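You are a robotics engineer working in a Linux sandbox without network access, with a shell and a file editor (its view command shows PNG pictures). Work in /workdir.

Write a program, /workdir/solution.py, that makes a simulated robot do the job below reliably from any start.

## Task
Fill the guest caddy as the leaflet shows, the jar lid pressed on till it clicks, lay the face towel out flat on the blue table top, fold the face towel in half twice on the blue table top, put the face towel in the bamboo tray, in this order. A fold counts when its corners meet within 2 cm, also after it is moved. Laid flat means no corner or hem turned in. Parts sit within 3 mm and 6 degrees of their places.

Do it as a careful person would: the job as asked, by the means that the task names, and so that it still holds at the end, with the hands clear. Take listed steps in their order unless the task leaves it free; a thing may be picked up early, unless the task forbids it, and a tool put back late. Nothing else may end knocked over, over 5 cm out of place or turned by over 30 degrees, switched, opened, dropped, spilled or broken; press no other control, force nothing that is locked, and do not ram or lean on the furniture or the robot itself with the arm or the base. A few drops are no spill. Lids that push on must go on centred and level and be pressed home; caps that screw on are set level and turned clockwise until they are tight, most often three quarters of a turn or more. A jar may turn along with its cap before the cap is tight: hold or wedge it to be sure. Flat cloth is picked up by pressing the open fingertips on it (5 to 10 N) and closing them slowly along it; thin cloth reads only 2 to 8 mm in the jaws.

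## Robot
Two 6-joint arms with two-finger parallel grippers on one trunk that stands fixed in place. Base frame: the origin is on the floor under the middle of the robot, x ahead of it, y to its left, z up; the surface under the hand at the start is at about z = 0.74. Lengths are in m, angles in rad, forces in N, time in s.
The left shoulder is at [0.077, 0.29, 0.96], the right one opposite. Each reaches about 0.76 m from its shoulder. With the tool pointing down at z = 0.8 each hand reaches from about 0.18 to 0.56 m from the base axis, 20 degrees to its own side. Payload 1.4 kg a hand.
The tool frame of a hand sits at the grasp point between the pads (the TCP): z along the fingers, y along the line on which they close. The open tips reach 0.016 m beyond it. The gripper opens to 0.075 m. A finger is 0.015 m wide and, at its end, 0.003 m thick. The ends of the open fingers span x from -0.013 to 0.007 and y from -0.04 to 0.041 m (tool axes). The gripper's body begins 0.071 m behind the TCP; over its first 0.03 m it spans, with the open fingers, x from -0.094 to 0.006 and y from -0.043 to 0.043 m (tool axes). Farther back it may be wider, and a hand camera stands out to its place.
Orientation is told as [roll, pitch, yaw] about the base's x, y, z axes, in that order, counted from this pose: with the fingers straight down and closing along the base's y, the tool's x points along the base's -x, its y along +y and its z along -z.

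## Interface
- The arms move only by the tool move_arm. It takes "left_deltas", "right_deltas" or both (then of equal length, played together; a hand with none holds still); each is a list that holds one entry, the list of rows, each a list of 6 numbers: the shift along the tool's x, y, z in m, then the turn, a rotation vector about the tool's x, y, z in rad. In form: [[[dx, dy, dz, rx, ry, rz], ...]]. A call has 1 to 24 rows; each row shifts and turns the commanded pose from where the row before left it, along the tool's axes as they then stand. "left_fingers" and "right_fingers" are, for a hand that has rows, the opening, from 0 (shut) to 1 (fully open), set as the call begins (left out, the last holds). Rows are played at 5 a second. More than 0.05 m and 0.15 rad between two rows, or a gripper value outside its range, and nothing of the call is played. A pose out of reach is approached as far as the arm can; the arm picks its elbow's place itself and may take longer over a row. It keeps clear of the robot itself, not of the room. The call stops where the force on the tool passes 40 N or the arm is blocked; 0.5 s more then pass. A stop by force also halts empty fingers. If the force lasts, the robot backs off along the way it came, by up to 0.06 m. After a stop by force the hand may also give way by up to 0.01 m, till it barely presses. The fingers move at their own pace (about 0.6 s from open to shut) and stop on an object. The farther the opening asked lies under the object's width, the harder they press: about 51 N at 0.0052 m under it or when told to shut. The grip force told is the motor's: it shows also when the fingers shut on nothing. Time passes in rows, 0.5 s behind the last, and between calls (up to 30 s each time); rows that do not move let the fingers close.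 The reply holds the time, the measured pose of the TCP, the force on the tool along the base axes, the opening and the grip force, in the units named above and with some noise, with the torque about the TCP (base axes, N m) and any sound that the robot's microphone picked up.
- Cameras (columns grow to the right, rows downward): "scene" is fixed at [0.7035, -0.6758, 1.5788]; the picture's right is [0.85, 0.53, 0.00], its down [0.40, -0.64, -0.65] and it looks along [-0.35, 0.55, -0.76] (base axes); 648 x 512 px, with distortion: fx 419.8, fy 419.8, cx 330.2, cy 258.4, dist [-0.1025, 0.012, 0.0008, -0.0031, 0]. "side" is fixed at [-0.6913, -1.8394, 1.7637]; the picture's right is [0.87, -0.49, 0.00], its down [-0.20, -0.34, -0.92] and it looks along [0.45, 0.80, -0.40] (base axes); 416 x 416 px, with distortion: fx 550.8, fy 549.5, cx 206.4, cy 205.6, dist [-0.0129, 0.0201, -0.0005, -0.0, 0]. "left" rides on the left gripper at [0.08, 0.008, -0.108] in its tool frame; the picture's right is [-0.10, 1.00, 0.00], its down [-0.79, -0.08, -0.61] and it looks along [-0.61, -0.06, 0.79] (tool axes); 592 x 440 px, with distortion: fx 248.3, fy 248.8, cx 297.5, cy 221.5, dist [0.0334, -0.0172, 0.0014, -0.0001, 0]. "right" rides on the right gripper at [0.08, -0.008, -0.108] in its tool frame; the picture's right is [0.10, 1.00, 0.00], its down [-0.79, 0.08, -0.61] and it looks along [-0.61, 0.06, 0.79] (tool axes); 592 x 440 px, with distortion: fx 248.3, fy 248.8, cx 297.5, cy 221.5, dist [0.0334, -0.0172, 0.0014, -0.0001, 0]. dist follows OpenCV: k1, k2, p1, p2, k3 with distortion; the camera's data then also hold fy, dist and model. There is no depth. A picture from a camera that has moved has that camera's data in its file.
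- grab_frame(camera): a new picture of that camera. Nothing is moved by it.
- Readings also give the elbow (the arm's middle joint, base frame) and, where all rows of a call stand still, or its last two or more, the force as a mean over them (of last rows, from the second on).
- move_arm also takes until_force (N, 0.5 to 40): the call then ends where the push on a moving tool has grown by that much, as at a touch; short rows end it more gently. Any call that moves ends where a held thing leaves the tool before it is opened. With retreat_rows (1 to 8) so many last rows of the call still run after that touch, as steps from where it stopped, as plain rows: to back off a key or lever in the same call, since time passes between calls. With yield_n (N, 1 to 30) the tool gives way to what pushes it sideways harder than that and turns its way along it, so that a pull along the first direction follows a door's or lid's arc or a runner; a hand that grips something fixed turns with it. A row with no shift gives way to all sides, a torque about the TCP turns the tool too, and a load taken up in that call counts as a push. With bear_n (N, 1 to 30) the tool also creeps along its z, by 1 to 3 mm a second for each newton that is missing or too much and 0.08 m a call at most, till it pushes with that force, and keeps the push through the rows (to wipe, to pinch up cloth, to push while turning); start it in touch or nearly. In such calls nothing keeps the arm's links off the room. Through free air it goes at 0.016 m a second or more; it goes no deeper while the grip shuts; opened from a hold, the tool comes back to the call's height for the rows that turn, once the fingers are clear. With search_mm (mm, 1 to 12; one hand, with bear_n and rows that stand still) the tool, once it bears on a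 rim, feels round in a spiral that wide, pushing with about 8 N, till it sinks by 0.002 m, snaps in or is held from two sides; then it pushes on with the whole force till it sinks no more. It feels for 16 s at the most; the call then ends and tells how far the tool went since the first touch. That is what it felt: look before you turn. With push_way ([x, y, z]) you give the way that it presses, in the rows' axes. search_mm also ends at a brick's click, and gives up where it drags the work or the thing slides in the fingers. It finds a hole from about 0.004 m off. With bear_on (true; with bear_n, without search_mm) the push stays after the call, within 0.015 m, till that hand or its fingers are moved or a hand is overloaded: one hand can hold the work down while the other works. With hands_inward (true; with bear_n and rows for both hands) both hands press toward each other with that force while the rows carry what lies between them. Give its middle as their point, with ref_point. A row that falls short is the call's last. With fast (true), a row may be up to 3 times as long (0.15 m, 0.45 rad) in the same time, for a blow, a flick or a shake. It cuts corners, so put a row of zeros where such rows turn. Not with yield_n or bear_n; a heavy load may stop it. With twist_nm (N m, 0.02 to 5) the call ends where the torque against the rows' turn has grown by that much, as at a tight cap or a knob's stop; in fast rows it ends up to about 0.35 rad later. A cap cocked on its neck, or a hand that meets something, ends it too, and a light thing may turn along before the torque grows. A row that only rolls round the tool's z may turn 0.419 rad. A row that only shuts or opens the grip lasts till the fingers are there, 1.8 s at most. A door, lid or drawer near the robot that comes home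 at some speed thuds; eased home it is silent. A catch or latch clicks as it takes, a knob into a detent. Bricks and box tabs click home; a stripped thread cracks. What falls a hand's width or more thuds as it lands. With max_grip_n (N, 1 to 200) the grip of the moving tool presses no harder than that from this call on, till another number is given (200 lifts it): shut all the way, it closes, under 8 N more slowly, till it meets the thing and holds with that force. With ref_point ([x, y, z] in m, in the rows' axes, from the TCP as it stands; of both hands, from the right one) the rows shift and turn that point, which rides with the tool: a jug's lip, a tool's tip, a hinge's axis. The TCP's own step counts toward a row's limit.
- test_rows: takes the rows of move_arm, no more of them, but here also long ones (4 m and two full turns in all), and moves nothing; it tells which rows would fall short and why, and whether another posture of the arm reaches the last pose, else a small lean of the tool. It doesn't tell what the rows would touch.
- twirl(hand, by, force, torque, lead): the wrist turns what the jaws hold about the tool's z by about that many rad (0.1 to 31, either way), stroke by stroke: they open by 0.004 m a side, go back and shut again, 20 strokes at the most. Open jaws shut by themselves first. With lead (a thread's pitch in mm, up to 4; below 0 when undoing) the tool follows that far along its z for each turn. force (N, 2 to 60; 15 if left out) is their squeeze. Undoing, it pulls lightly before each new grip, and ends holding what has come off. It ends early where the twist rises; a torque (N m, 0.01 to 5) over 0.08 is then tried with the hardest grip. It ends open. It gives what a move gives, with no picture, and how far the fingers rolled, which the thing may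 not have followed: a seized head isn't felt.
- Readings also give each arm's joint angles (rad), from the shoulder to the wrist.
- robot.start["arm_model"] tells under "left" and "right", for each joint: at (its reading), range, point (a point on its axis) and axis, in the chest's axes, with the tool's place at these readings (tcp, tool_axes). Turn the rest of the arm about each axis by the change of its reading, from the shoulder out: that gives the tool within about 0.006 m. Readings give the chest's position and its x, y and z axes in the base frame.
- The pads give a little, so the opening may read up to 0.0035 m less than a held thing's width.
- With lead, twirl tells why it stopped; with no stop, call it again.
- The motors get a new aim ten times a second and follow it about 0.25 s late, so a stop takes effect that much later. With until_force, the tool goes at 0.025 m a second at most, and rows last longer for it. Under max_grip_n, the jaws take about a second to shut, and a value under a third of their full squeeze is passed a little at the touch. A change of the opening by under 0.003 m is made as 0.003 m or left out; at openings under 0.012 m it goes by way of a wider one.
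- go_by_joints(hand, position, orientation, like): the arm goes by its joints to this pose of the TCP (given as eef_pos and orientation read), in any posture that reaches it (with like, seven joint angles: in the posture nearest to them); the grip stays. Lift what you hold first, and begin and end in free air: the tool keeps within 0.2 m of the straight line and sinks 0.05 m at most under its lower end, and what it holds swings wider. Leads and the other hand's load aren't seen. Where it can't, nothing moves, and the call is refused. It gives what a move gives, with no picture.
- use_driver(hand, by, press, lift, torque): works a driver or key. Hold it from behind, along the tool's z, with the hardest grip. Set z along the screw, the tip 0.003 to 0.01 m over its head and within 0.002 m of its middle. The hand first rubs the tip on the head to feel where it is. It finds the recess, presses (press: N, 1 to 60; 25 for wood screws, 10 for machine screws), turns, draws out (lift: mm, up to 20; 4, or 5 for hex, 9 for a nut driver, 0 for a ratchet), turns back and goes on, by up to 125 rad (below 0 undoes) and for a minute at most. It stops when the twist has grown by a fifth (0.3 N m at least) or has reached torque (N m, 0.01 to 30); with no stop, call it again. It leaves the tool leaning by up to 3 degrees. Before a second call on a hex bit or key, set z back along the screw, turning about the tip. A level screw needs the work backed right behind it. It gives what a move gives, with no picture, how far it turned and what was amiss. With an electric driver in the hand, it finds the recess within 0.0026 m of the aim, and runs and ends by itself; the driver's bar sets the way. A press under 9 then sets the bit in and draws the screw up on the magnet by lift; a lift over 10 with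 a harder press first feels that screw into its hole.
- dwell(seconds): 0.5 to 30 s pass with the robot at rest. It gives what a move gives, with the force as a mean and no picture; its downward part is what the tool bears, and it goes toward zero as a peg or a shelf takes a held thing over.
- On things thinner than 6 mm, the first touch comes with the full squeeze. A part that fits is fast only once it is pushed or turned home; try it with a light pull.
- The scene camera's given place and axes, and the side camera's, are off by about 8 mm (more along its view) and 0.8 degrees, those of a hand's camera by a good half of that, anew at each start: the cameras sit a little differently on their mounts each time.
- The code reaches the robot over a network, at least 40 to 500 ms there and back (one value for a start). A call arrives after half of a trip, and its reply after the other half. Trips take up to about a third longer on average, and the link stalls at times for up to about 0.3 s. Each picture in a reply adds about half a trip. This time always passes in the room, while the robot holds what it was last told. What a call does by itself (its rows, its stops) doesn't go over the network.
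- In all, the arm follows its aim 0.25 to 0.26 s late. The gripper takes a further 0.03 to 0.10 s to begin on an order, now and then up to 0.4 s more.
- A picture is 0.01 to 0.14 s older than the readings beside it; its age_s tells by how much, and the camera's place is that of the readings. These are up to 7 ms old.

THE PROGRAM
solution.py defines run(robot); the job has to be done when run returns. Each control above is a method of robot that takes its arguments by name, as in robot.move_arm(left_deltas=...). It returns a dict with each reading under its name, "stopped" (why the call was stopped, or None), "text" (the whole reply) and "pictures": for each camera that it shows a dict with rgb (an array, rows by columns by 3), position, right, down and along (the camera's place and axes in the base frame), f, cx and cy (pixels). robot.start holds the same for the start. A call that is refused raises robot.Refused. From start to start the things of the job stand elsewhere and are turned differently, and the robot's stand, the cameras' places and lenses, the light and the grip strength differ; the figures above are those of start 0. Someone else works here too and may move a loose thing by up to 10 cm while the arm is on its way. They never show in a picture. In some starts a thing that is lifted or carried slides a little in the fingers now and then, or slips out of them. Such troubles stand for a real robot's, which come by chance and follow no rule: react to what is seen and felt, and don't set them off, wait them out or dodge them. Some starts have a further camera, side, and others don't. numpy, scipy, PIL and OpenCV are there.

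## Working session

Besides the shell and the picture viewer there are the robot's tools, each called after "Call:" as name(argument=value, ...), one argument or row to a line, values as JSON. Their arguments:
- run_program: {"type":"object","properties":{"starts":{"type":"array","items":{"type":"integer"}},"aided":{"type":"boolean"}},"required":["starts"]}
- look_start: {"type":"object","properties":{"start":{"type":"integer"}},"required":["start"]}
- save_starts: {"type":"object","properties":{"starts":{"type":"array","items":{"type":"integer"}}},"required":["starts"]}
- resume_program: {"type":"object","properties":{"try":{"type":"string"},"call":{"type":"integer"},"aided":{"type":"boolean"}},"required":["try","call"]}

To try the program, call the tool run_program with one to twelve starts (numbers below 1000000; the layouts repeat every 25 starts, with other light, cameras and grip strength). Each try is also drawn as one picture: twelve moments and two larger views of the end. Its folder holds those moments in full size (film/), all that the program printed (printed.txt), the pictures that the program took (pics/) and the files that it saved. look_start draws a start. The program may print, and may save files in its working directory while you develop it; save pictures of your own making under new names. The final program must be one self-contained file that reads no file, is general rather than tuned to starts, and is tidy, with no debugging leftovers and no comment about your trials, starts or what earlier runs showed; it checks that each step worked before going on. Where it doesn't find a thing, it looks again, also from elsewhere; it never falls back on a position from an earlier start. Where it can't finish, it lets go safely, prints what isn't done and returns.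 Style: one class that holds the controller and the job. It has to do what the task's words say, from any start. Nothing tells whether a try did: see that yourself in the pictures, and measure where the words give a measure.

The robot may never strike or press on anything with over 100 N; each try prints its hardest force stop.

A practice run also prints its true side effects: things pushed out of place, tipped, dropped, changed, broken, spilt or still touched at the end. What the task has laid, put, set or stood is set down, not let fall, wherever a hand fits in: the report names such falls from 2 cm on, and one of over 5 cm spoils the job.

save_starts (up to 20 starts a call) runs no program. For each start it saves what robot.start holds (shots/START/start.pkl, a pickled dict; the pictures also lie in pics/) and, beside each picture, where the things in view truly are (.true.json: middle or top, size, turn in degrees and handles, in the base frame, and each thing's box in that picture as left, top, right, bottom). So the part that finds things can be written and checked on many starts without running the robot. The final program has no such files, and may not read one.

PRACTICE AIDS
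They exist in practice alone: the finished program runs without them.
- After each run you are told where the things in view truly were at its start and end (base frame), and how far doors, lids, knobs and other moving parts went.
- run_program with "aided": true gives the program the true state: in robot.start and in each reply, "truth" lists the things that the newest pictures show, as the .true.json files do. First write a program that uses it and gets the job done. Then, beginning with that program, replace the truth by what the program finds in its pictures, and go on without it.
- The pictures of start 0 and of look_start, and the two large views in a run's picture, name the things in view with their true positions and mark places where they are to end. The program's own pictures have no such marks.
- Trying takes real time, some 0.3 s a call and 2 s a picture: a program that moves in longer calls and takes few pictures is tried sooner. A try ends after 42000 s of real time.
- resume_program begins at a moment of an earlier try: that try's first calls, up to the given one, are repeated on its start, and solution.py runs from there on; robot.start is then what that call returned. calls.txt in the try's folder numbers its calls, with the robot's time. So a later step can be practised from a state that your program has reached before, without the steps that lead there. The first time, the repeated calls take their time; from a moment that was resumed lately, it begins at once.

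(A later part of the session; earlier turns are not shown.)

```bash
cd /workdir; cat src/55_move.py src/90_job.py; cat dev/x27.py; cat dev/build.sh
```

```text
    # ------------------------------------------------------------------------ moving

    def play(self, aims, fingers=None, **options):
        """Takes the hands' aims through lists of joint angles, one row each; tells of a stop."""
        aims = {hand: np.array([self.aims[hand], *angles]) for hand, angles in aims.items()}
        while True:
            rows = {hand: self.rows(hand, angles) for hand, angles in aims.items()}
            long = np.any([(norm(r[:, :3]) > 0.048) | (norm(r[:, 3:]) > 0.145)
                           for r in rows.values()], 0)
            if not long.any():
                break
            i = np.flatnonzero(long)
            aims = {hand: np.insert(q, i + 1, (q[i] + q[i + 1]) / 2, 0) for hand, q in aims.items()}
        for hand, opening in (fingers or {}).items():
            options[hand + "_fingers"] = float(np.clip(opening / OPENING, 0.0, 1.0))
        for first in range(0, len(long), 24):
            for hand in aims:
                options[hand + "_deltas"] = [rows[hand][first:first + 24].tolist()]
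            self.reading = self.robot.move_arm(**options)
            self.heard.append(self.reading.get("heard", ""))
            stop = self.reading["stopped"] or next(
                (key for key in self.reading if "out of reach" in key), None)
            for hand in aims:
                self.aims[hand] = aims[hand][:first + 25][-1]
                if stop or "bear_n" in options:
                    self.aims[hand] = self.angles(hand)
                    self.adrift.add(hand)
            if stop:
                break
        return stop

    def rows(self, hand, angles):
        poses = [forward(self.arms[hand], q)[:2] for q in angles]
        return np.array([[*(p2 - p1) @ axes1, *rotvec(axes1.T @ axes2)]
                         for (p1, axes1), (p2, axes2) in zip(poses, poses[1:])])

    def force(self, hand):
        return np.array(self.reading.get(hand + "_mean force", self.reading[hand + "_wrist_force"]))

    def route(self, hand, poses, counts):
        """Joint angles along even arcs round the shoulder through true poses, in so many steps."""
        arm, angles = self.true_arm(hand), [self.angles(hand)]
        for (p, axes), count in zip(poses, counts):
            begin, (end, miss) = angles[-1], reach(arm, p, axes, 0.02)
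            if miss > 0.004:
                raise Trouble(f"the {hand} hand cannot reach {np.round(p, 3)}")
            here, there = (forward(arm, q)[0] - arm.points[0] for q in (begin, end))
            swing = wrap(heading(there) - heading(here))
            for share in np.arange(1, count + 1) / count:
                q = begin + share * (end - begin)
                offset = yawed(share * swing) @ (here + share * (there @ yawed(swing) - here))
                angles.append(inverse(arm, arm.points[0] + offset, forward(arm, q)[1], q, 0.02)[0])
        return np.array(angles)

    def routes(self, paths, step):
        """Routes of equal length for hands that move together."""
        counts = []
        for hand, poses in paths.items():
            stops = [self.pose(hand), *poses]
            counts.append([max(1.0, norm(p2 - p1) / step, norm(rotvec(axes2 @ axes1.T)) / 0.12)
                           for (p1, axes1), (p2, axes2) in zip(stops, stops[1:])])
        counts = np.ceil(np.max(counts, 0) - 1e-3).astype(int)
        return {hand: self.route(hand, poses, counts) for hand, poses in paths.items()}

    def lead(self, hand, angles):
        """How far the aim has to be ahead of the joints, for their friction, at each of the angles.
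        It begins with how far it is ahead now."""
        most = self.lag[hand]
        leads = [np.clip(self.aims[hand] - self.sag[hand] - angles[0], -most, most)]
        for step in np.diff(angles, axis=0):
            leads.append(np.clip(leads[-1] + 4 * step, -most, most))
        return np.array(leads)

    def move(self, paths, step=0.035, press=0.0, rest=0, **options):
        """Moves hands through their lists of true poses.

        With press they then push down with that force; rest adds rows that stand still.
        """
        routes, leads, aims = self.routes(paths, step), {}, {}
        for hand, angles in routes.items():
            leads[hand] = self.lead(hand, angles)
            aims[hand] = list(angles + self.sag[hand] + leads[hand])[1:]
            if press:
                push = self.give(hand, angles[-1], -press * UP)
                aims[hand] += [aims[hand][-1] + push * share for share in (0.34, 0.67, 1.0)]
            aims[hand] += aims[hand][-1:] * rest
        stop = self.play(aims, **options)
        if not stop and not press and "bear_n" not in options:
            for hand, angles in routes.items():
                self.learn_joints(hand, angles, leads[hand][-1])
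        return stop

    def learn_joints(self, hand, angles, lead):
        """Learns from where a free move has ended how the joints sag and lag; or, after a stop,
        where the robot's aim lies."""
        short = angles[-1] - self.angles(hand)
        if hand in self.adrift:
            self.aims[hand] = self.aims[hand] - short
            self.adrift.remove(hand)
            return
        sliding = (np.abs(lead) > 0.95 * self.lag[hand]) & (np.abs(angles[-1] - angles[0]) > 0.01)
        short = np.clip(short, -0.01, 0.01) * sliding
        self.sag[hand] = self.sag[hand] + 0.2 * short
        self.lag[hand] = np.clip(self.lag[hand] + 0.1 * short * np.sign(lead), 0.5 * LAG, 1.6 * LAG)

    def give(self, hand, q, force):
        """How far the aim has to lie beyond the joints for the tool to push with a force."""
        tcp, _, *joints = forward(self.arms[hand], q)
        return force @ jacobian(tcp, *joints)[3:] / STIFFNESS

    def settle(self, hand, pose, within=0.001, tries=3):
        """Nudges a free hand till its readings put it at the pose."""
        for _ in range(tries):
            p, axes = self.pose(hand)
            if norm((pose[0] - p) * [1, 1, 0.5]) < within and norm(rotvec(pose[1] @ axes.T)) < 0.02:
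                break
            q = self.angles(hand)
            wanted = inverse(self.true_arm(hand), *pose, q)[0]
            before, after = self.lead(hand, [q, wanted])
            change = wanted - q + 0.7 * (after - before)
            self.play({hand: [self.aims[hand] + share * change for share in (0.7, 1.0, 1.0)]})

    def go(self, hand, *poses, opening=None, **options):
        fingers = None if opening is None else {hand: opening}
        return self.move({hand: poses}, fingers=fingers, **options)

    def grip(self, openings, rows=3, **options):
        """Opens or shuts fingers while the hands stand still."""
        return self.play({hand: [self.aims[hand]] * rows for hand in openings}, openings, **options)

    # ------------------------------------------------------------------------ the job

    def look_around(self):
        with suppress(Trouble):
            self.find([*LANDMARK, *SEATS], HANDS)
        if any(name not in self.things for name in LANDMARK):
            raise Trouble("cannot find the caddy and the tray")
        self.park("right")

    def do_job(self):
        steps = [("find the things", self.look_around)]
        steps += [(f"put the {name} in its place", partial(self.seat_part, name)) for name in SEATS]
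        steps += [("fold the towel and put it in the tray", self.do_towel)]
        try:
            while steps:
                steps[0][1]()
                del steps[0]
        except (Trouble, self.robot.Refused) as trouble:
            print(f"Giving up: {trouble}.  Not done:", "; ".join(words for words, _ in steps))
        else:
            print("The job is done.")
        with suppress(Trouble, self.robot.Refused):
            if self.held:
                self.free_hand()
            self.park(*HANDS)


def run(robot):
    GuestCaddyJob(robot).do_job()
# towel cycles with variants; the gates are only logged, and the truth decides what goes on
T_END = 900
RNG = [None]; ORDER = [None]
def pick(*v): return v[RNG[0].integers(len(v))]
def true_w(J):
    c = tw(J); return 1.0 if c is None else norm(c[:, None, :2] - c[:, :2]).max()
_see2 = GuestCaddyJob.see_towel
def see_towel(J, *a):
    if _T[0] > T_END + 130 * (STEP[0] in ('f1', 'f2', 'tray')): raise SystemError('limit')
    return _see2(J, *a)
_f1, _f2, _pit, _gap, _scoop = (getattr(GuestCaddyJob, n) for n in ('fold_once', 'fold_again', 'put_in_tray', 'layer_gap', 'scoop'))
def fold_once(J, *a):
    global SLANT
    SLANT = pick(*SLANTS); log('VARIANT slant', SLANT); return _f1(J, *a)
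def fold_again(J, *a):
    global SHORT
    SHORT = pick(*SHORTS); log('VARIANT short', SHORT); return _f2(J, *a)
def put_in_tray(J, *a):
    global PUT_ROLL
    PUT_ROLL = pick(*ROLLS); log('VARIANT roll', PUT_ROLL); return _pit(J, *a)
def scoop(J, corner, inward, *a):
    r = _scoop(J, corner, inward, *a); log('BITE', im([r[1] @ inward, r[1] @ turned_left(inward)]), 'pitch', r[0][1]); return r
def layer_gap(J, q, lie):
    g = _gap(J, q, lie); w = true_w(J); log('GAP', 'tray' if lie is STORED else 'table', im(g), im(norm(g)), 'true', im(w))
    return np.array([0.0 if w < .032 else 1.0, 0.0])
_nc = neat_corners
def neat_corners(cloth, lie, slack=0.0):
    return _nc(cloth, lie, slack + (0.004 if lie is not FLAT and inspect.stack()[1].function == 'do_towel' else 0.0))
for _n in ('see_towel', 'fold_once', 'fold_again', 'put_in_tray', 'layer_gap', 'scoop'): setattr(GuestCaddyJob, _n, globals()[_n])
SLANTS, SHORTS, ROLLS = (.2, .3, .4), (.013, .019), (.5, .7)
def main(robot):
    n = start_number(robot); LIMIT[0] = 100; RNG[0] = np.random.default_rng(n)
    if n % 25 in (1, 6, 15):
        J = towel_job(robot)
    else:
        J = GuestCaddyJob(robot); J.look_around()
        for name in SEATS: J.seat_part(name)
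        log('PARTS', [n + in_seat(J, n)[1:] for n in SEATS])
    while True:
        J.do_towel(); rel(J, 'END')
        if _T[0] > T_END - 150: break
        with suppress(Trouble):
            cloth = J.see_towel(J.things['tray'].p[:2] + 0.17 * SQUARE, STORED.level)
            J.shake_out(cloth, J.towel_place(), cloth.middle + [0.1, 0.1], DEEP)
    J.park(*HANDS)
run = tapped(main)
#!/bin/bash
# usage: build.sh [experiment files...]; with none: the clean solution
cd /workdir
if [ $# -eq 0 ]; then cat src/*.py > solution.py; else cat src/*.py dev/harness.py "$@" > solution.py; fi
python -m py_compile solution.py && wc -l solution.py
```

```bash
cd /workdir; grep -n "" runs/075_start444/log.txt | sed -n 1,80p | cut -c1-220; ls runs/075_start444 runs/075_start444/film
```

```text
1:[0 0] cwd /workdir/runs/075_start444
2:[12 15] see_part dish 0.82 z0.740
3:[12 15] see_part soap 0.91 z0.740
4:[12 15] see_part jar 0.85 z0.740
5:[12 15] see_part lid 0.89 z0.740
6:[12 15] see_part bottle 0.73 z0.740
7:[12 15] see_part mug 0.82 z0.740
8:[12 15] find ['caddy [-3.5, -0.4, 0.0] 0.1deg', 'tray none', 'dish [-1.0, -0.5, 0.0] -0.0deg', 'soap [-2.8, -1.2, 0.0] -0.9deg', 'jar [-0.4, -5.8, 0.0]', 'lid [-2.5, -1.8, 0.0]', 'bottle [-0.4, -6.4, 0.0]', 'mug [-9.5,
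9:[13 22] plan_hold dish 2 {'yaw': -0.559, 'pitch': 0.45, 'put_yaw': 0.002, 'put_pitch': 0.45, 'value': 0.006}
10:[15 27] fit_part dish [-0.3, -1.4, 0.0] 0.1deg share 0.87 n 123 tilt 0 ['caddy', 'tray']
11:[16 29] settle tries 0 err [0.2, -0.4, 0.8] from [0.2, -0.4, 0.8] 
12:[17 29] fit_part dish [-0.2, -1.2, 0.0] 0.0deg share 0.82 n 108 tilt 0 []
13:[18 32] grip [(0.0031, 30.8)]
14:[20 37] move carry [[435, 5, 784], [435, 5, 814], [571, 83, 814]]
15:[21 37] see_held dish *0.91/101 [23, 1, 1] 0.90/100 [27, 1, 0] ['caddy'] E [-1.4, -2.6, 26.2] T [-1.0, -2.5, 26.0] yaw -1 tilt 1
16:[23 38] see_held dish *0.93/102 [-14, 0, -1] 0.92/101 [-16, 0, -1] ['caddy'] E [-3.9, 1.8, 13.9] T [-4.0, 2.5, 13.0] yaw 0 tilt 1
17:[26 43] settle tries 2 err [0.4, 0.2, 1.3] from [-2.8, 1.8, -1.6] T [0.0, 0.5, 20.0] yaw 0 tilt 0
18:[27 45] go press 3.0 err [-2.2, -1.1, -2.4] F [-6.9  2.8  5.4] T [-1.0, 1.5, 0.0] yaw 0 tilt 0
19:[28 46] goes_home dish True
20:[29 49] grip [(0.0181, 0.1)]
21:[31 50] fit_part dish [-1.7, -1.7, 0.0] -0.2deg share 0.99 n 104 tilt 0 ['caddy']
22:[31 50] check_seated DONE dish T [-1.0, 1.5, 0.0] yaw 0 tilt 0 est [-0.7, 0.5, 0.0] caddy [-1.9, -0.7, 0.0] -0.2deg
23:[32 52] plan_hold soap 0 {'yaw': -1.517, 'pitch': 0.45, 'put_yaw': -0.003, 'put_pitch': 0.45, 'value': 0.01}
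24:[34 58] fit_part soap [0.7, -1.4, 0.0] -0.1deg share 0.97 n 90 tilt 0 ['caddy']
25:[35 60] settle tries 0 err [-0.4, 0.3, 0.9] from [-0.4, 0.3, 0.9] 
26:[36 60] fit_part soap [0.7, -1.1, 0.0] 0.1deg share 0.89 n 76 tilt 0 []
27:[37 62] grip [(0.0362, 22.3)]
28:[39 69] move carry [[444, 216, 786], [444, 216, 820], [569, 108, 820]]
29:[40 69] see_held soap *0.90/66 [17, 0, 0] 0.88/64 [32, 1, -1] ['caddy'] E [-0.1, 2.2, 27.7] T [-1.0, 3.5, 28.0] yaw 0 tilt 1
30:[42 71] see_held soap *0.88/60 [9, 1, -1] 0.88/60 [24, 2, -2] ['caddy'] E [-4.5, 3.1, 14.1] T [-4.0, 3.5, 14.0] yaw 0 tilt 0
31:[48 79] settle tries 5 err [1.0, -0.1, 1.8] from [-1.1, 1.6, -1.9] T [0.0, -0.5, 15.0] yaw 0 tilt 2
32:[57 91] settle tries 8 err [0.6, -0.9, 1.7] from [-1.4, -0.2, -0.0] T [0.0, -0.5, 4.0] yaw 0 tilt 2
33:[57 91] goes_home soap False
34:[60 93] see_held soap *0.86/65 [6, 0, 0] 0.87/62 [22, 1, -1] ['caddy'] E [-1.6, -0.5, 22.4] T [-2.0, 0.5, 22.0] yaw 0 tilt 1
35:[62 95] see_held soap *0.90/66 [-1, 0, 0] 0.92/65 [0, 0, 0] ['caddy'] E [-0.8, 0.7, 18.5] T [-1.0, 1.5, 18.0] yaw 0 tilt 2
36:[64 98] settle tries 1 err [0.5, 0.4, 0.5] from [1.0, -1.3, 2.6] T [1.0, 0.5, 15.0] yaw 0 tilt 2
37:[66 100] settle tries 1 err [0.2, 0.6, 0.3] from [0.8, -0.8, 2.4] T [0.0, 0.5, 3.0] yaw 0 tilt 2
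38:[66 100] goes_home soap True
39:[67 102] grip [(0.047, 0.0)]
40:[69 104] fit_part soap [-3.0, -1.7, 0.0] -0.5deg share 0.95 n 71 tilt 0 ['caddy']
41:[69 104] check_seated DONE soap T [2.0, 0.5, 0.0] yaw 2 tilt 0 est [0.8, -0.5, 0.0] caddy [-1.7, -0.8, 0.0] -0.2deg
42:[70 105] plan_hold bottle 0 {'yaw': -0.401, 'pitch': 0.3, 'put_yaw': -0.247, 'put_pitch': 0.3, 'value': 0.012}
43:[72 114] fit_part bottle [-1.3, -0.6, 0.0] share 0.64 n 48 tilt 0 ['caddy', 'tray']
44:[74 118] settle tries 1 err [0.2, -0.7, -1.3] from [1.3, -1.0, 3.5] 
45:[75 118] fit_part bottle [-1.3, -0.6, 0.0] share 0.73 n 67 tilt 0 ['caddy']
46:[76 121] grip [(0.0304, 22.2)]
47:[79 124] see_held bottle 0.82/62 [5, 0, -3] *0.95/71 [27, 0, -2] ['caddy', 'tray'] E [-145.5, -26.2, 15.2] T [-146.0, -25.5, 15.0] yaw -8 tilt 0
48:[80 127] go press 4.0 err [0.4, 0.5, -1.4] F [ 1.6 -1.1  6.3] T [-146.0, -23.5, -8.0] yaw -8 tilt 1
49:[82 129] grip [(0.0412, 0.0)]
50:[83 131] set_down bottle [-2.1, -2.8, 0.0]
51:[83 131] make_room jar True
52:[84 131] SCENE [('mug', [393.0, 108.0, 782.0], 0), ('jar', [497.0, -100.0, 767.0], 0), ('dish', [579.0, 110.0, 761.0], 0), ('bottle', [434.0, 22.0, 784.0], 0), ('soap', [582.0, 109.0, 775.0], 0), ('lid', [371.0, 323.0
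53:[84 131] plan_hold jar 0 {'yaw': -0.349, 'pitch': 0.6, 'put_yaw': -0.24, 'put_pitch': 0.6, 'value': 0.01}
54:[86 136] fit_part jar [-0.8, -2.0, 0.0] share 0.87 n 95 tilt 0 ['tray']
55:[88 139] settle tries 1 err [-0.1, -1.3, -0.5] from [-1.6, 1.3, 1.0] 
56:[89 139] fit_part jar [-1.4, -2.4, 0.0] share 0.69 n 81 tilt 0 []
57:[90 142] grip [(0.0432, 23.3)]
58:[92 153] move carry [[481, -93, 860], [570, 175, 860], [570, 175, 824]]
59:[93 153] see_held jar *0.84/67 [-1, 1, -2] 0.82/65 [-3, 1, -2] ['caddy'] E [-5.8, 0.2, 26.5] T [-5.0, 0.5, 26.0] yaw 17 tilt 1
60:[95 155] see_held jar *0.74/60 [-5, 0, -1] 0.74/61 [-14, 0, -1] ['caddy'] E [-7.6, 0.4, 15.5] T [-6.0, 0.5, 13.0] yaw 18 tilt 2
61:[97 158] settle tries 1 err [-0.4, -0.5, -1.4] from [-0.7, -0.3, -1.9] T [1.0, -0.5, 15.0] yaw 18 tilt 1
62:[98 160] go press 3.0 err [-1.4, 1.7, 0.4] F [-4.  -0.2  5.4] T [1.0, 0.5, 0.0] yaw 18 tilt 1
63:[99 161] goes_home jar True
64:[100 163] grip [(0.0542, 0.0)]
65:[102 164] fit_part jar [0.5, -0.1, 0.0] share 0.84 n 47 tilt 0 ['caddy']
66:[102 164] check_seated DONE jar T [0.0, 0.5, 0.0] yaw 18 tilt 0 est [0.4, 0.9, 0.0] caddy [0.0, -0.4, 0.0] -0.3deg
67:[102 164] plan_hold lid 0 {'yaw': 0.068, 'pitch': 0.45, 'put_yaw': -0.04, 'put_pitch': 0.45, 'value': 0.011}
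68:[104 170] fit_part lid [-0.6, 0.1, 0.0] share 0.95 n 81 tilt 0 ['caddy']
69:[106 173] settle tries 1 err [-0.6, 0.5, -0.1] from [2.7, -0.3, 1.9] 
70:[107 173] fit_part lid [-1.0, -0.3, 0.0] share 0.75 n 64 tilt 0 ['caddy']
71:[108 175] grip [(0.0442, 49.9)]
72:[110 181] move carry [[469, 248, 781], [469, 248, 841], [572, 173, 841]]
73:[111 181] see_held lid *1.00/58 [-5, -1, -2] 1.00/58 [-7, -1, -2] ['caddy'] E [3.3, -0.1, 28.4] T [4.0, 0.5, 27.5] yaw -26 tilt 0
74:[113 183] see_held lid *0.97/58 [-2, 0, 0] 0.97/57 [-2, 0, 0] ['caddy'] E [2.1, -1.7, 18.8] T [3.0, -1.5, 17.5] yaw -26 tilt 0
75:[115 186] settle tries 1 err [0.7, -0.4, 0.6] from [1.2, 1.0, 1.2] T [1.0, -0.5, 10.5] yaw -26 tilt 1
76:[116 188] go press 3.0 err [-0.3, 1.1, 2.4] F [-1.2 -0.1  4.8] T [1.0, 1.5, -0.5] yaw -25 tilt 6
77:[117 190] go press 12.0 err [-0.9, -0.9, -3.7] F [-1.9  0.5 12.4] T [1.0, 0.5, -0.5] yaw -25 tilt 3
78:[118 192] TEXT heard: snap
79:[118 192] go press 18.0 err [-0.1, 0.1, -2.2] F [-6.4  1.8 20. ] T [1.0, 0.5, -0.5] yaw -25 tilt 1
80:[119 193] goes_home lid True
runs/075_start444:
calls.txt
film
film.png
log.pkl
log.txt
pics
printed.txt
solution.py
states.pkl

runs/075_start444/film:
00_0s.png
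01_50s.png
02_96s.png
03_161s.png
04_254s.png
05_340s.png
06_452s.png
07_505s.png
08_566s.png
09_693s.png
10_832s.png
11_934s.png
```

```bash
cd /workdir; cat dev/harness.py dev/xw.py dev/spy.py | head -260
```

```text
# ============================================================================ DEV HARNESS
import pickle, time, traceback, inspect
np.set_printoptions(precision=3, suppress=True, linewidth=200)
_LOG = open('log.txt', 'w')
_T = [0.0, 0]; EXTRA = {}
def log(*a):
    print('[%d %.0f]' % (_T[1], _T[0]), *a, file=_LOG, flush=True)
class Tap:
    def __init__(s, robot):
        s.r = robot; s.start = robot.start; s.Refused = robot.Refused; s.calls = []; s.truth = robot.start.get('truth')
    def __getattr__(s, name):
        f = getattr(s.r, name)
        def call(**kw):
            t0 = time.process_time()
            r = f(**kw)
            _T[1] += 1; _T[0] = r.get('time_s', _T[0])
            if r.get('truth'): s.truth = r['truth']
            rr = dict(r)
            if r.get('pictures'):
                rr['pictures'] = {c: {**p, 'rgb': cv2.imencode('.png', np.ascontiguousarray(p['rgb']))[1]} for c, p in r['pictures'].items()}
            s.calls.append((name, kw, rr))
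            if r.get('stopped'): log('STOP', r['stopped'])
            for line in r['text'].split('\n'):
                if 'heard' in line or 'first touch' in line or 'out of reach' in line: log('TEXT', line[:300])
            return r
        return call
    def thing(s, name):
        return next((t for t in s.truth or [] if t['name'] == name), None)
def tapped(main):
    def run(robot):
        tap = Tap(robot)
        try:
            main(tap)
        except Exception:
            log(traceback.format_exc()); print(traceback.format_exc()[-90:])
        pickle.dump(dict(start=robot.start, calls=tap.calls, **EXTRA), open('log.pkl', 'wb'))
    return run

import os, re, functools, zlib
def im(v): return (np.asarray(v) * 1000).round().astype(int).tolist()
def jaws(J): return mm([J.reading[h + '_opening'] for h in HANDS])
def tw(J):
    J.robot.grab_frame(camera='scene'); t = J.robot.thing('face towel')
    return None if t is None else np.array(t['own_corners'])
def rel(J, tag):
    c = tw(J)
    if c is None: return log(tag, 'no truth')
    d = norm(c[:, None, :2] - c[:, :2])
    log(tag, im(c), 'open', J.robot.thing('face towel')['lies_open'], 'near', im(np.sort(d, 1)[:, 1]), 'wide', im(d.max()), jaws(J), [im(J.tip(h)) for h in HANDS if J.tip(h)[2] < .795])
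    return c
STEP = ['', 0]
def stage(name, tag):
    f = getattr(GuestCaddyJob, name)
    def g(J, *a, **k):
        STEP[:] = tag, 0
        if tag == 'lay': log('LAY', {h: (im(o.take.tip[:2]), o.take.attitude.round(2).tolist(), o.put.attitude[:2].round(2).tolist()) for h, o in a[0].items()})
        else: log('STEP', tag, a[2:] if tag == 'tug' else '')
        try: return f(J, *a, **k)
        except Trouble as e: log('TROUBLE', tag, e); raise
        finally: rel(J, tag + '.end')
    setattr(GuestCaddyJob, name, g)
for n, t in dict(lay='lay', tug='tug', fold_once='f1', fold_again='f2', put_in_tray='tray', put_cloth_down='down').items(): stage(n, t)
def after(name, tags):
    f = getattr(GuestCaddyJob, name)
    def g(J, *a, **k):
        r = f(J, *a, **k); STEP[1] += 1
        if STEP[0] in tags and inspect.stack()[1].function != 'let_slip': rel(J, '%s.%s%d' % (STEP[0], name[0], STEP[1]))
        return r
    setattr(GuestCaddyJob, name, g)
after('pinch', ('lay', 'f1', 'tug')); after('scoop', ('f2', 'even', 'tray')); after('carry', ('f2', 'even', 'tray'))
def _seen(J, cl, *a):
    q = quadrangle(cl); rel(J, 'look')
    return f"neat {[n for n, lie in enumerate((FLAT, HALF, QUARTER, STORED)) if neat_corners(cl, lie) is not None]} seen {cl.seen.mean():.2f} area {cl.area:.4f} " + (f"{im(q.corners)} sides {im(q.sides)} missing {im(q.missing)} misfit {im(q.misfit)} rag {[im(raggedness(cl, q.corners, i)) for i in (1, 2, 3)] if q.missing.max() < .03 else ''}" if q else '') + f" hems {[round(float(h.doubt), 1) for h in sorted(hems(cl), key=lambda h: h.doubt)[:3]]}"
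spy('see_towel', _seen)
def _logged(f):
    def g(v, c, *a, **k):
        r = f(v, c, *a, **k); log('near', v.hand, im(r), im(r - c.xy)); return r
    return g
near_corner = _logged(near_corner); square_corner = _logged(square_corner)
LIMIT = [14]
_see = GuestCaddyJob.see_towel
def see_towel(J, *a):
    LIMIT[0] -= 1
    if LIMIT[0] < 0: raise SystemError('limit')
    return _see(J, *a)
GuestCaddyJob.see_towel = see_towel
def start_number(robot):
    m = re.search(r'start(\d+)', os.getcwd()); log('cwd', os.getcwd())
    return int(m.group(1)) if m else zlib.crc32(repr(robot.start['left_joint angles']).encode() + repr(robot.start['right_eef_pos']).encode())
def vary(name, **k):
    log('VARIANT', name, k); setattr(GuestCaddyJob, name, functools.partialmethod(getattr(GuestCaddyJob, name), **k))
def towel_job(robot):
    J = GuestCaddyJob(robot)
    J.find(['caddy', 'tray'], HANDS)
    for n in SEATS:
        t = true_of(J, n)
        if t: J.things[n] = Record(p=t[0], axes=yawed(t[1]))
    return J

TRUE_NAME = dict(dish='soap dish', soap='guest soap', jar='balm jar', lid='jar lid', bottle='lotion bottle', mug='tooth mug', caddy='guest caddy', tray='bamboo tray')
def mm(v): return np.round(np.asarray(v) * 1000, 1).tolist()
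def true_of(J, name):
    t = next((t for t in J.robot.truth or [] if t['name'] == TRUE_NAME[name] and 'centre' in t), None)
    return t and (np.array([*t['centre'][:2], t['foot_top_z'][0]]), np.radians(t['yaw'] + 90), t['tilt'])
def versus(J, name):
    t, th = true_of(J, name), J.things.get(name)
    if not t or not th: return f'{name} none'
    per = SHAPES[name].period
    return f"{name} {mm(th.p - t[0])}" + (' %.1fdeg' % np.degrees(wrap(heading(th.axes[:, 0]) - t[1], min(per, np.pi))) if per else '')
def in_seat(J, name):
    t, c = true_of(J, name), true_of(J, 'caddy')
    if not t or not c: return 'no truth'
    return f"T {mm((t[0] - c[0]) @ yawed(c[1]) - [0, SEATS[name][0], SEATS[name][1]])} yaw {np.degrees(wrap(t[1] - c[1], np.pi)):.0f} tilt {t[2]}"
def spy(name, say):
    if not hasattr(GuestCaddyJob, name): return
    f = getattr(GuestCaddyJob, name)
    def g(self, *a, **k):
        try: r = f(self, *a, **k)
        except Trouble as e:
            if not getattr(e, 'told', 0): log('TROUBLE in', name, e); e.told = 1
            raise
        try: s = say(self, r, *a, **k)
        except Exception as e: s = 'spy error %r' % e
        if s is not None: log(name, s)
        return r
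    setattr(GuestCaddyJob, name, g)
def short(r): return r and {k: np.round(v, 3).tolist() for k, v in vars(r).items() if isinstance(v, (float, int, np.floating))}
FIT = [None]
_fc = fit_closely
def fit_closely(*a, **k):
    FIT[:] = _fc(*a, **k), FIT[0]; return FIT[0]
SETTLE = [0, 0]
_settle = GuestCaddyJob.settle
def settle(J, h, pose, *a, **k):
    SETTLE[:] = _T[1], mm(J.pose(h)[0] - pose[0]); return _settle(J, h, pose, *a, **k)
GuestCaddyJob.settle = settle
def fitted(): return f'share {FIT[0].share:.2f} n {FIT[0].count}'
spy('find', lambda J, r, names, *a, **k: [versus(J, n) for n in J.things] + [J.table_front])
spy('see_part', lambda J, r, views, n, *a: f'{n} ' + ('%.2f z%.3f' % (J.things[n].score, J.things[n].p[2]) + ' LYING' * int(lies(n, J.things[n])) if r else 'NOT FOUND'))
spy('fit_part', lambda J, r, v, n, *a: f'{versus(J, n)} {fitted()} tilt {np.degrees(tilt_of(J.things[n].axes)):.0f} {v.landmarks}')
spy('plan_hold', lambda J, r, n, *a, **k: f'{n} {r and (HOLDS[n].grips + HOLDS[n].righting).index(r.grip)} {short(r)}' if inspect.stack()[2].function == 'approach' else None)
spy('see_held', lambda J, r, v, n: f'{n} ' + ' '.join(f"{'*' * int(norm(v.tcp + v.tool @ J.held[n].p - f.p) < 1e-6)}{f.share:.2f}/{f.count} {np.round(np.r_[f.twist[:3] @ v.tool, f.twist[3:] @ v.tool][[1, 3, 5]] * 1000).astype(int).tolist()}" for f in FIT[1::-1]) + f' {v.landmarks} E {mm((v.tcp + v.tool @ J.held[n].p - J.seat(n).p) @ J.seat(n).axes)} {in_seat(J, n)}')
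spy('settle', lambda J, r, h, pose, *a, **k: f'tries {_T[1] - SETTLE[0]} err {mm(J.pose(h)[0] - pose[0])} from {SETTLE[1]} ' + ''.join(in_seat(J, n) for n in J.held) if len(J.seated) < 6 and 'dish' in J.things else None)
spy('grip', lambda J, r, o, *a, **k: [(J.reading[h + '_opening'], J.reading[h + '_finger_force']) for h in o] if len(J.seated) < 6 else None)
spy('go', lambda J, r, h, *p, **k: f"press {k['press']} err {mm(J.pose(h)[0] - p[-1][0])} F {J.force(h)} " + ''.join(in_seat(J, n) for n in J.held) if k.get('press') else None)
spy('goes_home', lambda J, r, n, *a: f'{n} {r}')
spy('set_down', lambda J, r, n, *a: f'{versus(J, n)}')
spy('make_room', lambda J, r, n, *a: f'{n} {r}')
spy('move', lambda J, r, paths, *a, **k: ('carry ' + str([np.round(p * 1000).astype(int).tolist() for p, _ in paths['left']])) if J.held and inspect.stack()[2].function == 'travel' and len(paths['left']) > 1 else None)
for _n in ('travel', 'pick', 'approach', 'stand_up', 'insert', 'free_hand'): spy(_n, lambda J, r, *a, **k: None)
spy('check_seated', lambda J, r, n: f'DONE {n} {in_seat(J, n)} est {mm((J.things[n].p - J.seat(n).p) @ J.seat(n).axes)} {versus(J, "caddy")}')
_free = GuestCaddyJob.free_hand
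def free_hand(J):
    if J.held or getattr(J, 'last_free', None) == len(J.seated):
        J.robot.grab_frame(camera='scene'); log('SCENE', [(t['name'].split()[-1], mm(t['centre']), t['tilt']) for t in J.robot.truth or [] if t['name'] in TRUE_NAME.values() and 'centre' in t])
    J.last_free = len(J.seated)
    return _free(J)
GuestCaddyJob.free_hand = free_hand
STATES = {}
_look = GuestCaddyJob.look
def look(self, hand):
    STATES[_T[1] + 1] = pickle.dumps({k: v for k, v in vars(self).items() if k not in ('robot', 'arms') and k != 'reading'} | {'reading': {k: v for k, v in self.reading.items() if k not in ('pictures', 'text')}})
    pickle.dump(STATES, open('states.pkl', 'wb'))
    return _look(self, hand)
GuestCaddyJob.look = look
```

```bash
cd /workdir; grep -n "" runs/075_start444/log.txt | sed -n 95,175p | cut -c1-260
```

```text
95:[144 236] go press 3.0 err [0.8, -0.4, -2.5] F [-0.7  0.1  4.2] T [-1.0, 0.5, 0.0] yaw -8 tilt 0
96:[145 237] goes_home bottle True
97:[146 238] grip [(0.0412, 0.1)]
98:[148 240] fit_part bottle [1.9, -3.0, 0.0] share 0.65 n 53 tilt 0 []
99:[148 240] check_seated DONE bottle T [-1.0, 1.5, 0.0] yaw -8 tilt 0 est [1.3, -0.6, 0.0] caddy [0.1, -0.9, 0.0] -0.3deg
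100:[148 240] plan_hold mug 0 {'yaw': -0.313, 'pitch': 0.45, 'put_yaw': -0.529, 'put_pitch': 0.45, 'value': 0.011}
101:[150 245] fit_part mug [1.2, -1.9, 0.0] share 0.76 n 99 tilt 0 ['caddy']
102:[150 245] plan_hold mug 0 {'yaw': -0.326, 'pitch': 0.45, 'put_yaw': -0.529, 'put_pitch': 0.45, 'value': 0.011}
103:[152 248] fit_part mug [0.4, -1.5, 0.0] share 0.72 n 98 tilt 0 ['caddy', 'tray']
104:[153 250] settle tries 0 err [-1.1, 0.0, 0.3] from [-1.1, 0.0, 0.3] 
105:[154 250] fit_part mug [0.8, -1.5, 0.0] share 0.84 n 117 tilt 0 ['caddy']
106:[155 253] grip [(0.0522, 23.7)]
107:[157 259] move carry [[488, 240, 836], [488, 240, 860], [572, 237, 860]]
108:[158 259] see_held mug *0.80/106 [4, -1, 0] 0.83/109 [31, 0, 0] ['caddy', 'tray'] E [3.0, -2.3, 30.5] T [1.0, -1.5, 32.0] yaw -21 tilt 1
109:[160 261] see_held mug *0.81/106 [-2, 0, 0] 0.75/101 [12, 0, 0] ['caddy', 'tray'] E [0.4, -0.5, 22.3] T [-1.0, -0.5, 22.0] yaw -21 tilt 0
110:[163 265] settle tries 2 err [0.7, 0.1, -1.0] from [-0.3, 0.4, 2.0] T [0.0, 0.5, 17.0] yaw -20 tilt 0
111:[164 267] go press 3.0 err [-0.4, 0.1, -2.1] F [ 0.3 -0.6  5.7] T [-1.0, 1.5, 0.0] yaw -20 tilt 0
112:[165 268] goes_home mug True
113:[166 270] grip [(0.0631, 0.1)]
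114:[168 272] fit_part mug [0.8, -0.4, 0.0] share 0.80 n 56 tilt 0 ['caddy', 'tray']
115:[168 272] check_seated DONE mug T [-1.0, 1.5, 0.0] yaw -20 tilt 0 est [-1.2, 1.8, 0.0] caddy [0.5, -0.7, 0.0] -0.3deg
116:[168 272] PARTS ['dish [-1.0, 1.5, 0.0] yaw 0 tilt 0', 'soap [2.0, 0.5, 0.0] yaw 2 tilt 0', 'jar [0.0, 0.5, 0.0] yaw 18 tilt 0', 'lid [0.0, 0.5, -0.5] yaw -25 tilt 0', 'bottle [-1.0, 1.5, 0.0] yaw -8 tilt 0', 'mug [-1.0, 1.5, 0.0] yaw -20 tilt 0']
117:[175 290] look [[584, -156, 743], [615, -299, 743], [629, -349, 747], [421, -234, 747]] open 0.34 near [146, 52, 52, 181] wide 238 [75.0, 75.0] []
118:[175 290] see_towel neat [] seen 1.00 area 0.0304 [[402, -254], [540, -391], [665, -305], [605, -168]] sides [194, 152, 149, 221] missing [25, 18, 10, 9] misfit 17 rag [38, 19, 21] hems [1.6, 1.7, 3.9]
119:[175 290] STEP tug (0.05,)
120:[183 312] tug.p1 [[582, -155, 743], [615, -299, 743], [616, -363, 743], [430, -246, 760]] open 0.34 near [148, 64, 64, 177] wide 220 [75.0, 3.0] [[440, -245, 759]]
121:[184 313] STEP down 
122:[188 319] down.end [[578, -151, 781], [606, -297, 743], [345, -352, 743], [317, -60, 745]] open 0.8 near [149, 149, 267, 276] wide 374 [41.9, 42.0] []
123:[189 319] tug.end [[578, -151, 781], [606, -297, 743], [345, -352, 743], [317, -60, 745]] open 0.8 near [149, 149, 267, 276] wide 374 [41.9, 42.0] []
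124:[198 340] look [[578, -151, 781], [606, -297, 743], [345, -352, 743], [317, -60, 745]] open 0.8 near [149, 149, 267, 276] wide 374 [74.9, 75.0] []
125:[198 340] see_towel neat [] seen 1.00 area 0.0710 [[313, -54], [350, -356], [623, -316], [571, -81]] sides [305, 276, 241, 259] missing [12, 6, 12, 15] misfit 18 rag [8, 13, 42] hems [0.0, 0.1, 0.7]
126:[198 340] LAY {'left': ([331, -76], [-1.57, 0.0, 0.0], [-1.59, 0.0]), 'right': ([359, -337], [1.66, 0.0, 0.0], [1.59, 0.0])}
127:[207 358] lay.p1 [[592, -56, 743], [606, -298, 743], [359, -343, 765], [332, -64, 752]] open 0.88 near [242, 242, 251, 260] wide 370 [2.5, 2.5] [[330, -75, 752], [359, -338, 760]]
128:[213 376] lay.end [[611, -36, 743], [626, -333, 743], [331, -347, 747], [314, -58, 743]] open 1.0 near [297, 295, 289, 289] wide 418 [29.5, 29.5] []
129:[223 402] look [[611, -36, 743], [626, -333, 743], [331, -347, 747], [314, -58, 743]] open 1.0 near [297, 295, 289, 289] wide 418 [75.0, 75.0] []
130:[223 402] see_towel neat [0] seen 1.00 area 0.0855 [[318, -60], [336, -352], [627, -332], [609, -38]] sides [292, 292, 294, 292] missing [3, 3, 6, 4] misfit 5 rag [7, 9, 5] hems [0.0, 0.0, 0.0]
131:[223 402] VARIANT slant 0.4
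132:[223 402] STEP f1 
133:[225 407] near left [311, -59] [-2, 2]
134:[225 407] near left [612, -38] [-2, 0]
135:[226 407] near right [330, -356] [-1, -4]
136:[226 407] near right [629, -339] [-3, -7]
137:[233 418] f1.p1 [[588, -41, 743], [605, -336, 743], [354, -342, 745], [349, -50, 743]] open 0.86 near [239, 251, 251, 239] wide 384 [3.6, 4.1] [[466, -79, 764], [480, -323, 756]]
138:[239 434] f1.end [[454, -63, 751], [447, -357, 747], [441, -354, 743], [454, -61, 745]] open 0.53 near [2, 7, 7, 2] wide 296 [30.5, 30.0] []
139:[246 451] look [[454, -63, 751], [447, -357, 747], [441, -354, 743], [454, -61, 745]] open 0.53 near [2, 7, 7, 2] wide 296 [75.0, 74.8] []
140:[246 451] see_towel neat [1] seen 1.00 area 0.0435 [[315, -57], [301, -356], [450, -361], [458, -65]] sides [300, 149, 296, 144] missing [6, 1, 7, 8] misfit 6 rag [3, 9, 10] hems [0.0, 0.2]
141:[246 451] VARIANT short 0.019
142:[246 451] STEP f2 
143:[249 459] near right [462, -61] [3, 4]
144:[254 470] TROUBLE f2 missed a layer of the towel
145:[255 470] f2.end [[448, -65, 749], [451, -346, 747], [445, -343, 743], [447, -68, 743]] open 0.5 near [3, 7, 7, 3] wide 281 [75.0, 38.8] []
146:[255 470] STEP down 
147:[258 472] down.end [[448, -65, 749], [451, -346, 747], [445, -343, 743], [447, -68, 743]] open 0.5 near [3, 7, 7, 3] wide 281 [42.0, 41.8] []
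148:[264 482] look [[448, -65, 749], [451, -346, 747], [445, -343, 743], [447, -68, 743]] open 0.5 near [3, 7, 7, 3] wide 281 [75.0, 74.6] []
149:[264 482] see_towel neat [] seen 1.00 area 0.0416 [[307, -55], [310, -349], [454, -348], [457, -73]] sides [294, 144, 274, 151] missing [4, 0, 6, 8] misfit 8 rag [4, 8, 19] hems [0.0, 0.5]
150:[264 482] STEP tug (0.36, 0.075)
151:[274 505] tug.p1 [[449, -71, 749], [417, -343, 749], [438, -334, 743], [447, -71, 743]] open 0.45 near [2, 23, 23, 2] wide 274 [75.0, 7.4] [[397, -291, 757]]
152:[275 509] STEP down 
153:[280 522] down.end [[464, -135, 781], [393, -356, 747], [383, -346, 743], [477, -175, 749]] open 0.36 near [42, 14, 14, 42] wide 232 [42.0, 42.2] []
154:[281 522] tug.end [[464, -135, 781], [393, -356, 747], [383, -346, 743], [477, -175, 749]] open 0.36 near [42, 14, 14, 42] wide 232 [42.0, 42.2] []
155:[291 543] look [[464, -135, 781], [393, -356, 747], [383, -346, 743], [477, -175, 749]] open 0.36 near [42, 14, 14, 42] wide 232 [75.0, 75.0] []
156:[291 543] see_towel neat [] seen 1.00 area 0.0279 [[372, -145], [242, -320], [371, -376], [488, -163]] sides [219, 141, 244, 118] missing [14, 29, 13, 7] misfit 19 rag [40, 27, 21] hems [1.8, 3.2, 3.4]
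157:[291 543] LAY {'left': ([465, -169], [-0.13, 0.7, 0.0], [0.01, 0.0]), 'right': ([376, -348], [0.08, 0.0, 0.0], [-0.01, 0.0])}
158:[303 566] lay.p1 [[451, -166, 749], [377, -345, 769], [366, -353, 752], [478, -175, 756]] open 0.33 near [28, 14, 14, 28] wide 210 [7.9, 4.6] [[467, -172, 759], [383, -344, 759]]
159:[309 588] lay.end [[397, 11, 5], [401, -232, 6], [370, -386, 12], [298, -134, 40]] open 0.58 near [176, 142, 157, 142] wide 398 [29.5, 30.2] []
160:[327 648] TROUBLE in see_towel cannot find the towel
161:[327 648] STEP down 
162:[330 654] down.end [[397, 11, 5], [401, -232, 6], [370, -386, 12], [301, -115, 5]] open 0.59 near [158, 154, 157, 154] wide 398 [41.9, 42.0] []
163:[348 713] TROUBLE in see_towel cannot find the towel
164:[348 713] STEP down 
165:[351 719] down.end [[397, 11, 5], [401, -232, 6], [370, -386, 12], [301, -115, 5]] open 0.59 near [158, 154, 157, 154] wide 398 [41.9, 42.0] []
166:[369 783] TROUBLE in see_towel cannot find the towel
167:[369 783] STEP down 
168:[372 790] down.end [[397, 11, 5], [401, -232, 6], [370, -386, 12], [301, -115, 5]] open 0.59 near [158, 154, 157, 154] wide 398 [41.9, 42.0] []
169:[390 854] TROUBLE in see_towel cannot find the towel
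170:[390 854] STEP down 
171:[393 861] down.end [[397, 11, 5], [401, -232, 6], [370, -386, 12], [301, -115, 5]] open 0.59 near [158, 154, 157, 154] wide 398 [41.9, 42.0] []
172:[411 926] TROUBLE in see_towel cannot find the towel
173:[411 926] STEP down 
174:[414 933] down.end [[397, 11, 5], [401, -232, 6], [370, -386, 12], [301, -115, 5]] open 0.59 near [158, 154, 157, 154] wide 398 [41.9, 42.0] []
175:[414 933] Traceback (most recent call last):
```

View /workdir/runs/075_start444/film.png

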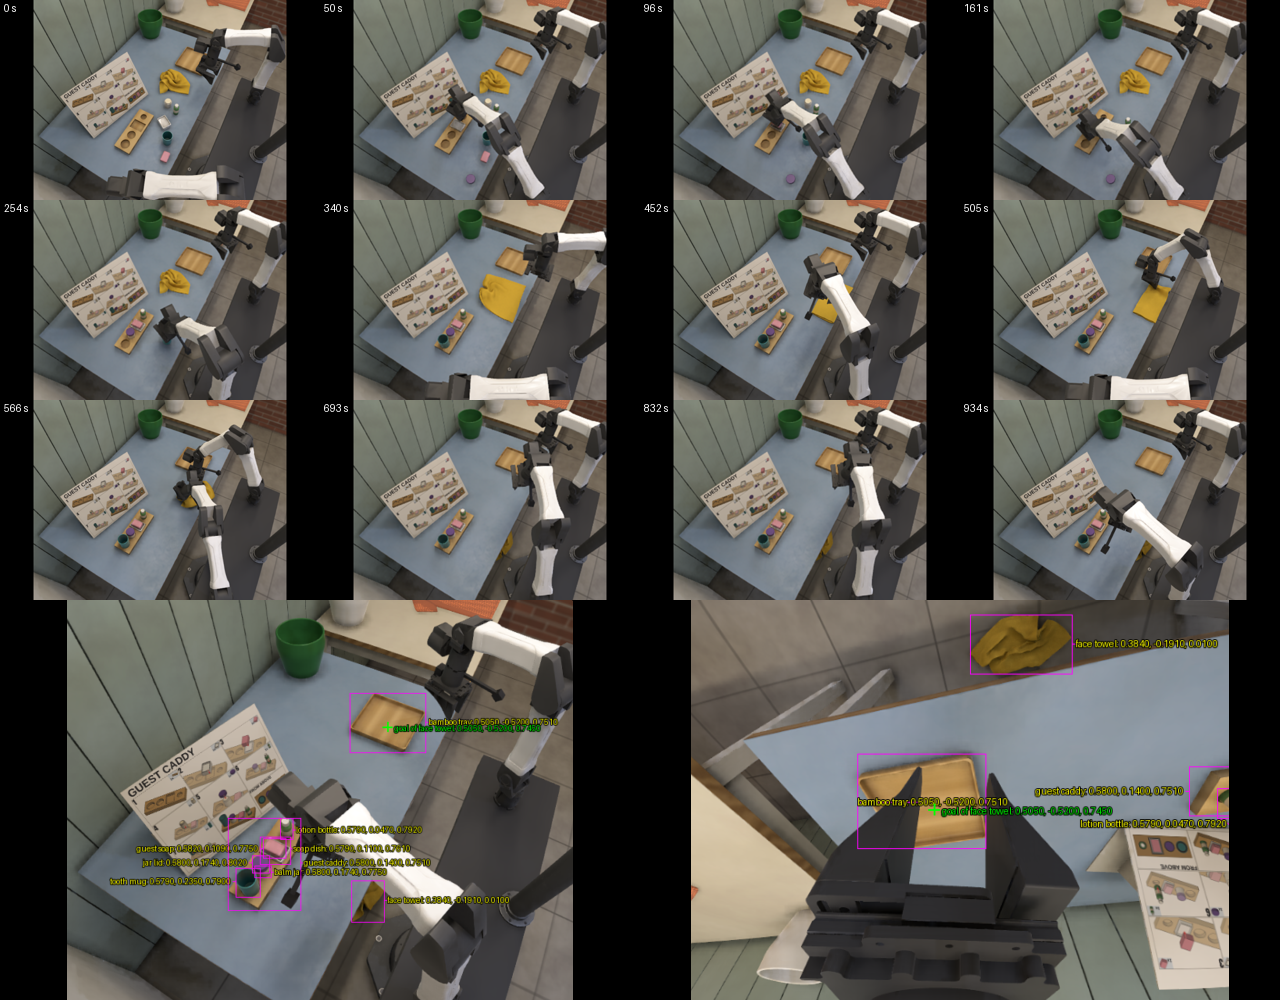

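```bash
cd /workdir; python - <<'E'
import pickle, numpy as np
d=pickle.load(open('runs/075_start444/log.pkl','rb'))
for i in list(range(274,281))+list(range(300,310)):
    n,kw,r=d['calls'][i]
    if n=='grab_frame': print(i+1,n,kw); continue
    print(i+1,n,len(kw.get('left_deltas',kw.get('right_deltas'))[0]),r['time_s'],[ (np.round(np.array(r[h+'_eef_pos'])*1000).astype(int).tolist(), round(r[h+'_opening']*1000,1)) for h in ('left','right')], r['stopped'], r.get('heard'))
E
ls runs/075_start444/pics | sed -n 1,400p | tr '\n' ' ' | cut -c1-100; sed -n 1,3p runs/075_start444/calls.txt
```

```text
275 move_arm 15 509.3 [([287, 422, 991], 75.0), ([437, -230, 1112], 7.3)] None None
276 move_arm 24 515.4 [([287, 422, 991], 75.0), ([462, -152, 983], 7.2)] None None
277 move_arm 15 519.1 [([287, 422, 991], 75.0), ([348, -321, 776], 7.2)] None None
278 move_arm 2 520.4 [([287, 422, 991], 42.0), ([346, -322, 776], 42.2)] None None
279 move_arm 4 521.9 [([287, 423, 991], 42.0), ([350, -322, 841], 42.2)] None None
280 grab_frame {'camera': 'scene'}
281 grab_frame {'camera': 'scene'}
301 move_arm 3 564.5 [([457, -179, 763], 8.0), ([383, -341, 761], 4.6)] None None
302 move_arm 3 565.8 [([456, -171, 773], 7.9), ([384, -345, 775], 4.6)] None None
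303 grab_frame {'camera': 'scene'}
304 move_arm 24 572.3 [([614, -83, 1058], 7.7), ([621, -297, 1064], 4.3)] None None
305 move_arm 3 573.6 [([615, -83, 1058], 7.7), ([621, -297, 1064], 4.3)] None None
306 move_arm 24 579.6 [([339, -99, 785], 7.4), ([336, -314, 773], 4.2)] None None
307 move_arm 2 585.5 [([330, -88, 776], 29.5), ([336, -319, 774], 30.2)] None None
308 move_arm 8 587.8 [([329, -60, 834], 29.5), ([334, -344, 832], 30.2)] None None
309 grab_frame {'camera': 'scene'}
310 move_arm 15 592.0 [([289, 420, 989], 74.9), ([334, -344, 832], 30.2)] None None
000_left.json 000_left.png 000_right.json 000_right.png 000_scene.json 000_scene.png 000_side.json 0
1 2.2 s move_arm
2 2.3 s grab_frame
3 2.8 s grab_frame
```

```bash
cd /workdir; python - <<'E'
import pickle, numpy as np
d=pickle.load(open('runs/075_start444/log.pkl','rb'))
for i in (305,306,307):
    n,kw,r=d['calls'][i]
    print(i+1,{k:(v if 'deltas' not in k else len(v[0])) for k,v in kw.items()}); print(r['text'][:1500]); print()
E
sed -n 300,310p runs/075_start444/calls.txt; cat runs/075_start444/printed.txt | head -20
```

```text
306 {'left_deltas': 24, 'right_deltas': 24}
time_s: 579.6
left_eef_pos: [0.3387, -0.0992, 0.7846]
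left_orientation: [-0.075, -0.031, 0.023]
left_wrist_force: [-1.9, 1.4, 4.6]
left_moment: [-0.04, -0.05, -0.12]
left_opening: 0.0074
left_finger_force: 27.5
left_joint angles: [0.883, 1.056, 0.0, 1.016, 0.993, 1.548, 0.906]
left_elbow: [0.219, 0.107, 1.09]
right_eef_pos: [0.3365, -0.3145, 0.7734]
right_orientation: [-0.009, -0.028, 0.035]
right_wrist_force: [2.7, 2.0, 0.3]
right_moment: [0.06, 0.01, 0.02]
right_opening: 0.0042
right_finger_force: 36.1
right_joint angles: [-0.038, 0.466, 0.0, 2.147, 0.501, 1.578, -0.073]
right_elbow: [0.1981, -0.305, 1.196]
left joints allow a turn about the tool's z of: [2.967, -1.047]
right joints allow a turn about the tool's z of: [2.269, -2.094]
chest position: [0.0, 0.0002, 0.96]
chest axes: [[1.0, 0.0, 0.0], [0.0, 1.0, 0.0], [0.0, 0.0, 1.0]]

307 {'left_fingers': 0.4, 'right_fingers': 0.4, 'left_deltas': 2, 'right_deltas': 2}
time_s: 585.5
left_eef_pos: [0.3295, -0.0883, 0.7764]
left_orientation: [-0.026, 0.009, 0.023]
left_wrist_force: [0.6, 2.0, 1.1]
left_mean force: [-0.28, 0.71, 1.39]
left_moment: [-0.08, -0.07, -0.01]
left_opening: 0.0295
left_finger_force: 0.1
left_joint angles: [0.883, 1.075, 0.0, 1.016, 1.037, 1.548, 0.906]
left_elbow: [0.2201, 0.105, 1.0859]
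right_eef_pos: [0.3361, -0.3192, 0.7736]
right_orientation: [-0.033, -0.026, 0.038]
right_wrist_force: [2.6, 1.6, 0.7]
right_mean force: [3.04, 0.94, 0.17]
right_moment: [0.1, 0.04, -0.03]
right_opening: 0.0302
right_finger_force: 0.4
right_joint angles: [-0.038, 0.464, 0.0, 2.149, 0.501, 1.602, -0.077]
right_elbow: [0.1981, -0.305, 1.196]
left joints allow a turn about the tool's z of: [2.967, -1.047]
right joints allow a turn about the tool's z of: [2.269, -2.094]
chest position: [0.0, 0.0002, 0.96]
chest axes: [[1.0, 0.0, 0.0], [0.0, 1.0, 0.0], [0.0, 0.0, 1.0]]

308 {'left_deltas': 8, 'right_deltas': 8}
time_s: 587.8
left_eef_pos: [0.3291, -0.06, 0.8337]
left_orientation: [-0.018, 0.021, 0.028]
left_wrist_force: [0.4, -0.6, -2.0]
left_moment: [-0.1, -0.05, 0.07]
left_opening: 0.0295
left_finger_force: 0.0
left_joint angles: [0.845, 0.913, 0.0, 1.093, 1.138, 1.543, 0.873]
left_elbow: [0.2122, 0.1291, 1.1221]
right_eef_pos: [0.3338, -0.3436, 0.832]
right_orientation: [-0.033, -0.019, 0.037]
right_wrist_force: [-0.1, 0.0, -1.8]
right_moment: [-0.01, -0.1, 0.0]
right_opening: 0.0302
right_finger_force: 0.1
right_joint angles: [-0.117, 0.321, 0.0, 2.066, 0.731, 1.6, -0.152]
right_elbow: [0.163, -0.3119, 1.2099]
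left joints allow a turn about the tool's z of: [2.967, -1.047]
right joints allow a turn about the tool's z of: [2.269, -1.92]
chest position: [0.0, 0.0002, 0.96]
chest axes: [[1.0, 0.0, 0.0], [0.0, 1.0, 0.0], [0.0, 0.0, 1.0]]

300 562.2 s move_arm
301 564.5 s move_arm
302 565.8 s move_arm
303 566.0 s grab_frame
304 572.3 s move_arm
305 573.6 s move_arm
306 579.6 s move_arm
307 585.5 s move_arm
308 587.8 s move_arm
309 588.0 s grab_frame
310 592.0 s move_arm
Towel: missed a layer of the towel
Towel: cannot find the towel
Towel: cannot find the towel
Towel: cannot find the towel
Towel: cannot find the towel
Towel: cannot find the towel
                                            ^^^^^^^^^^^^^^^^^^^^^^^^^^
SystemError: limit
```

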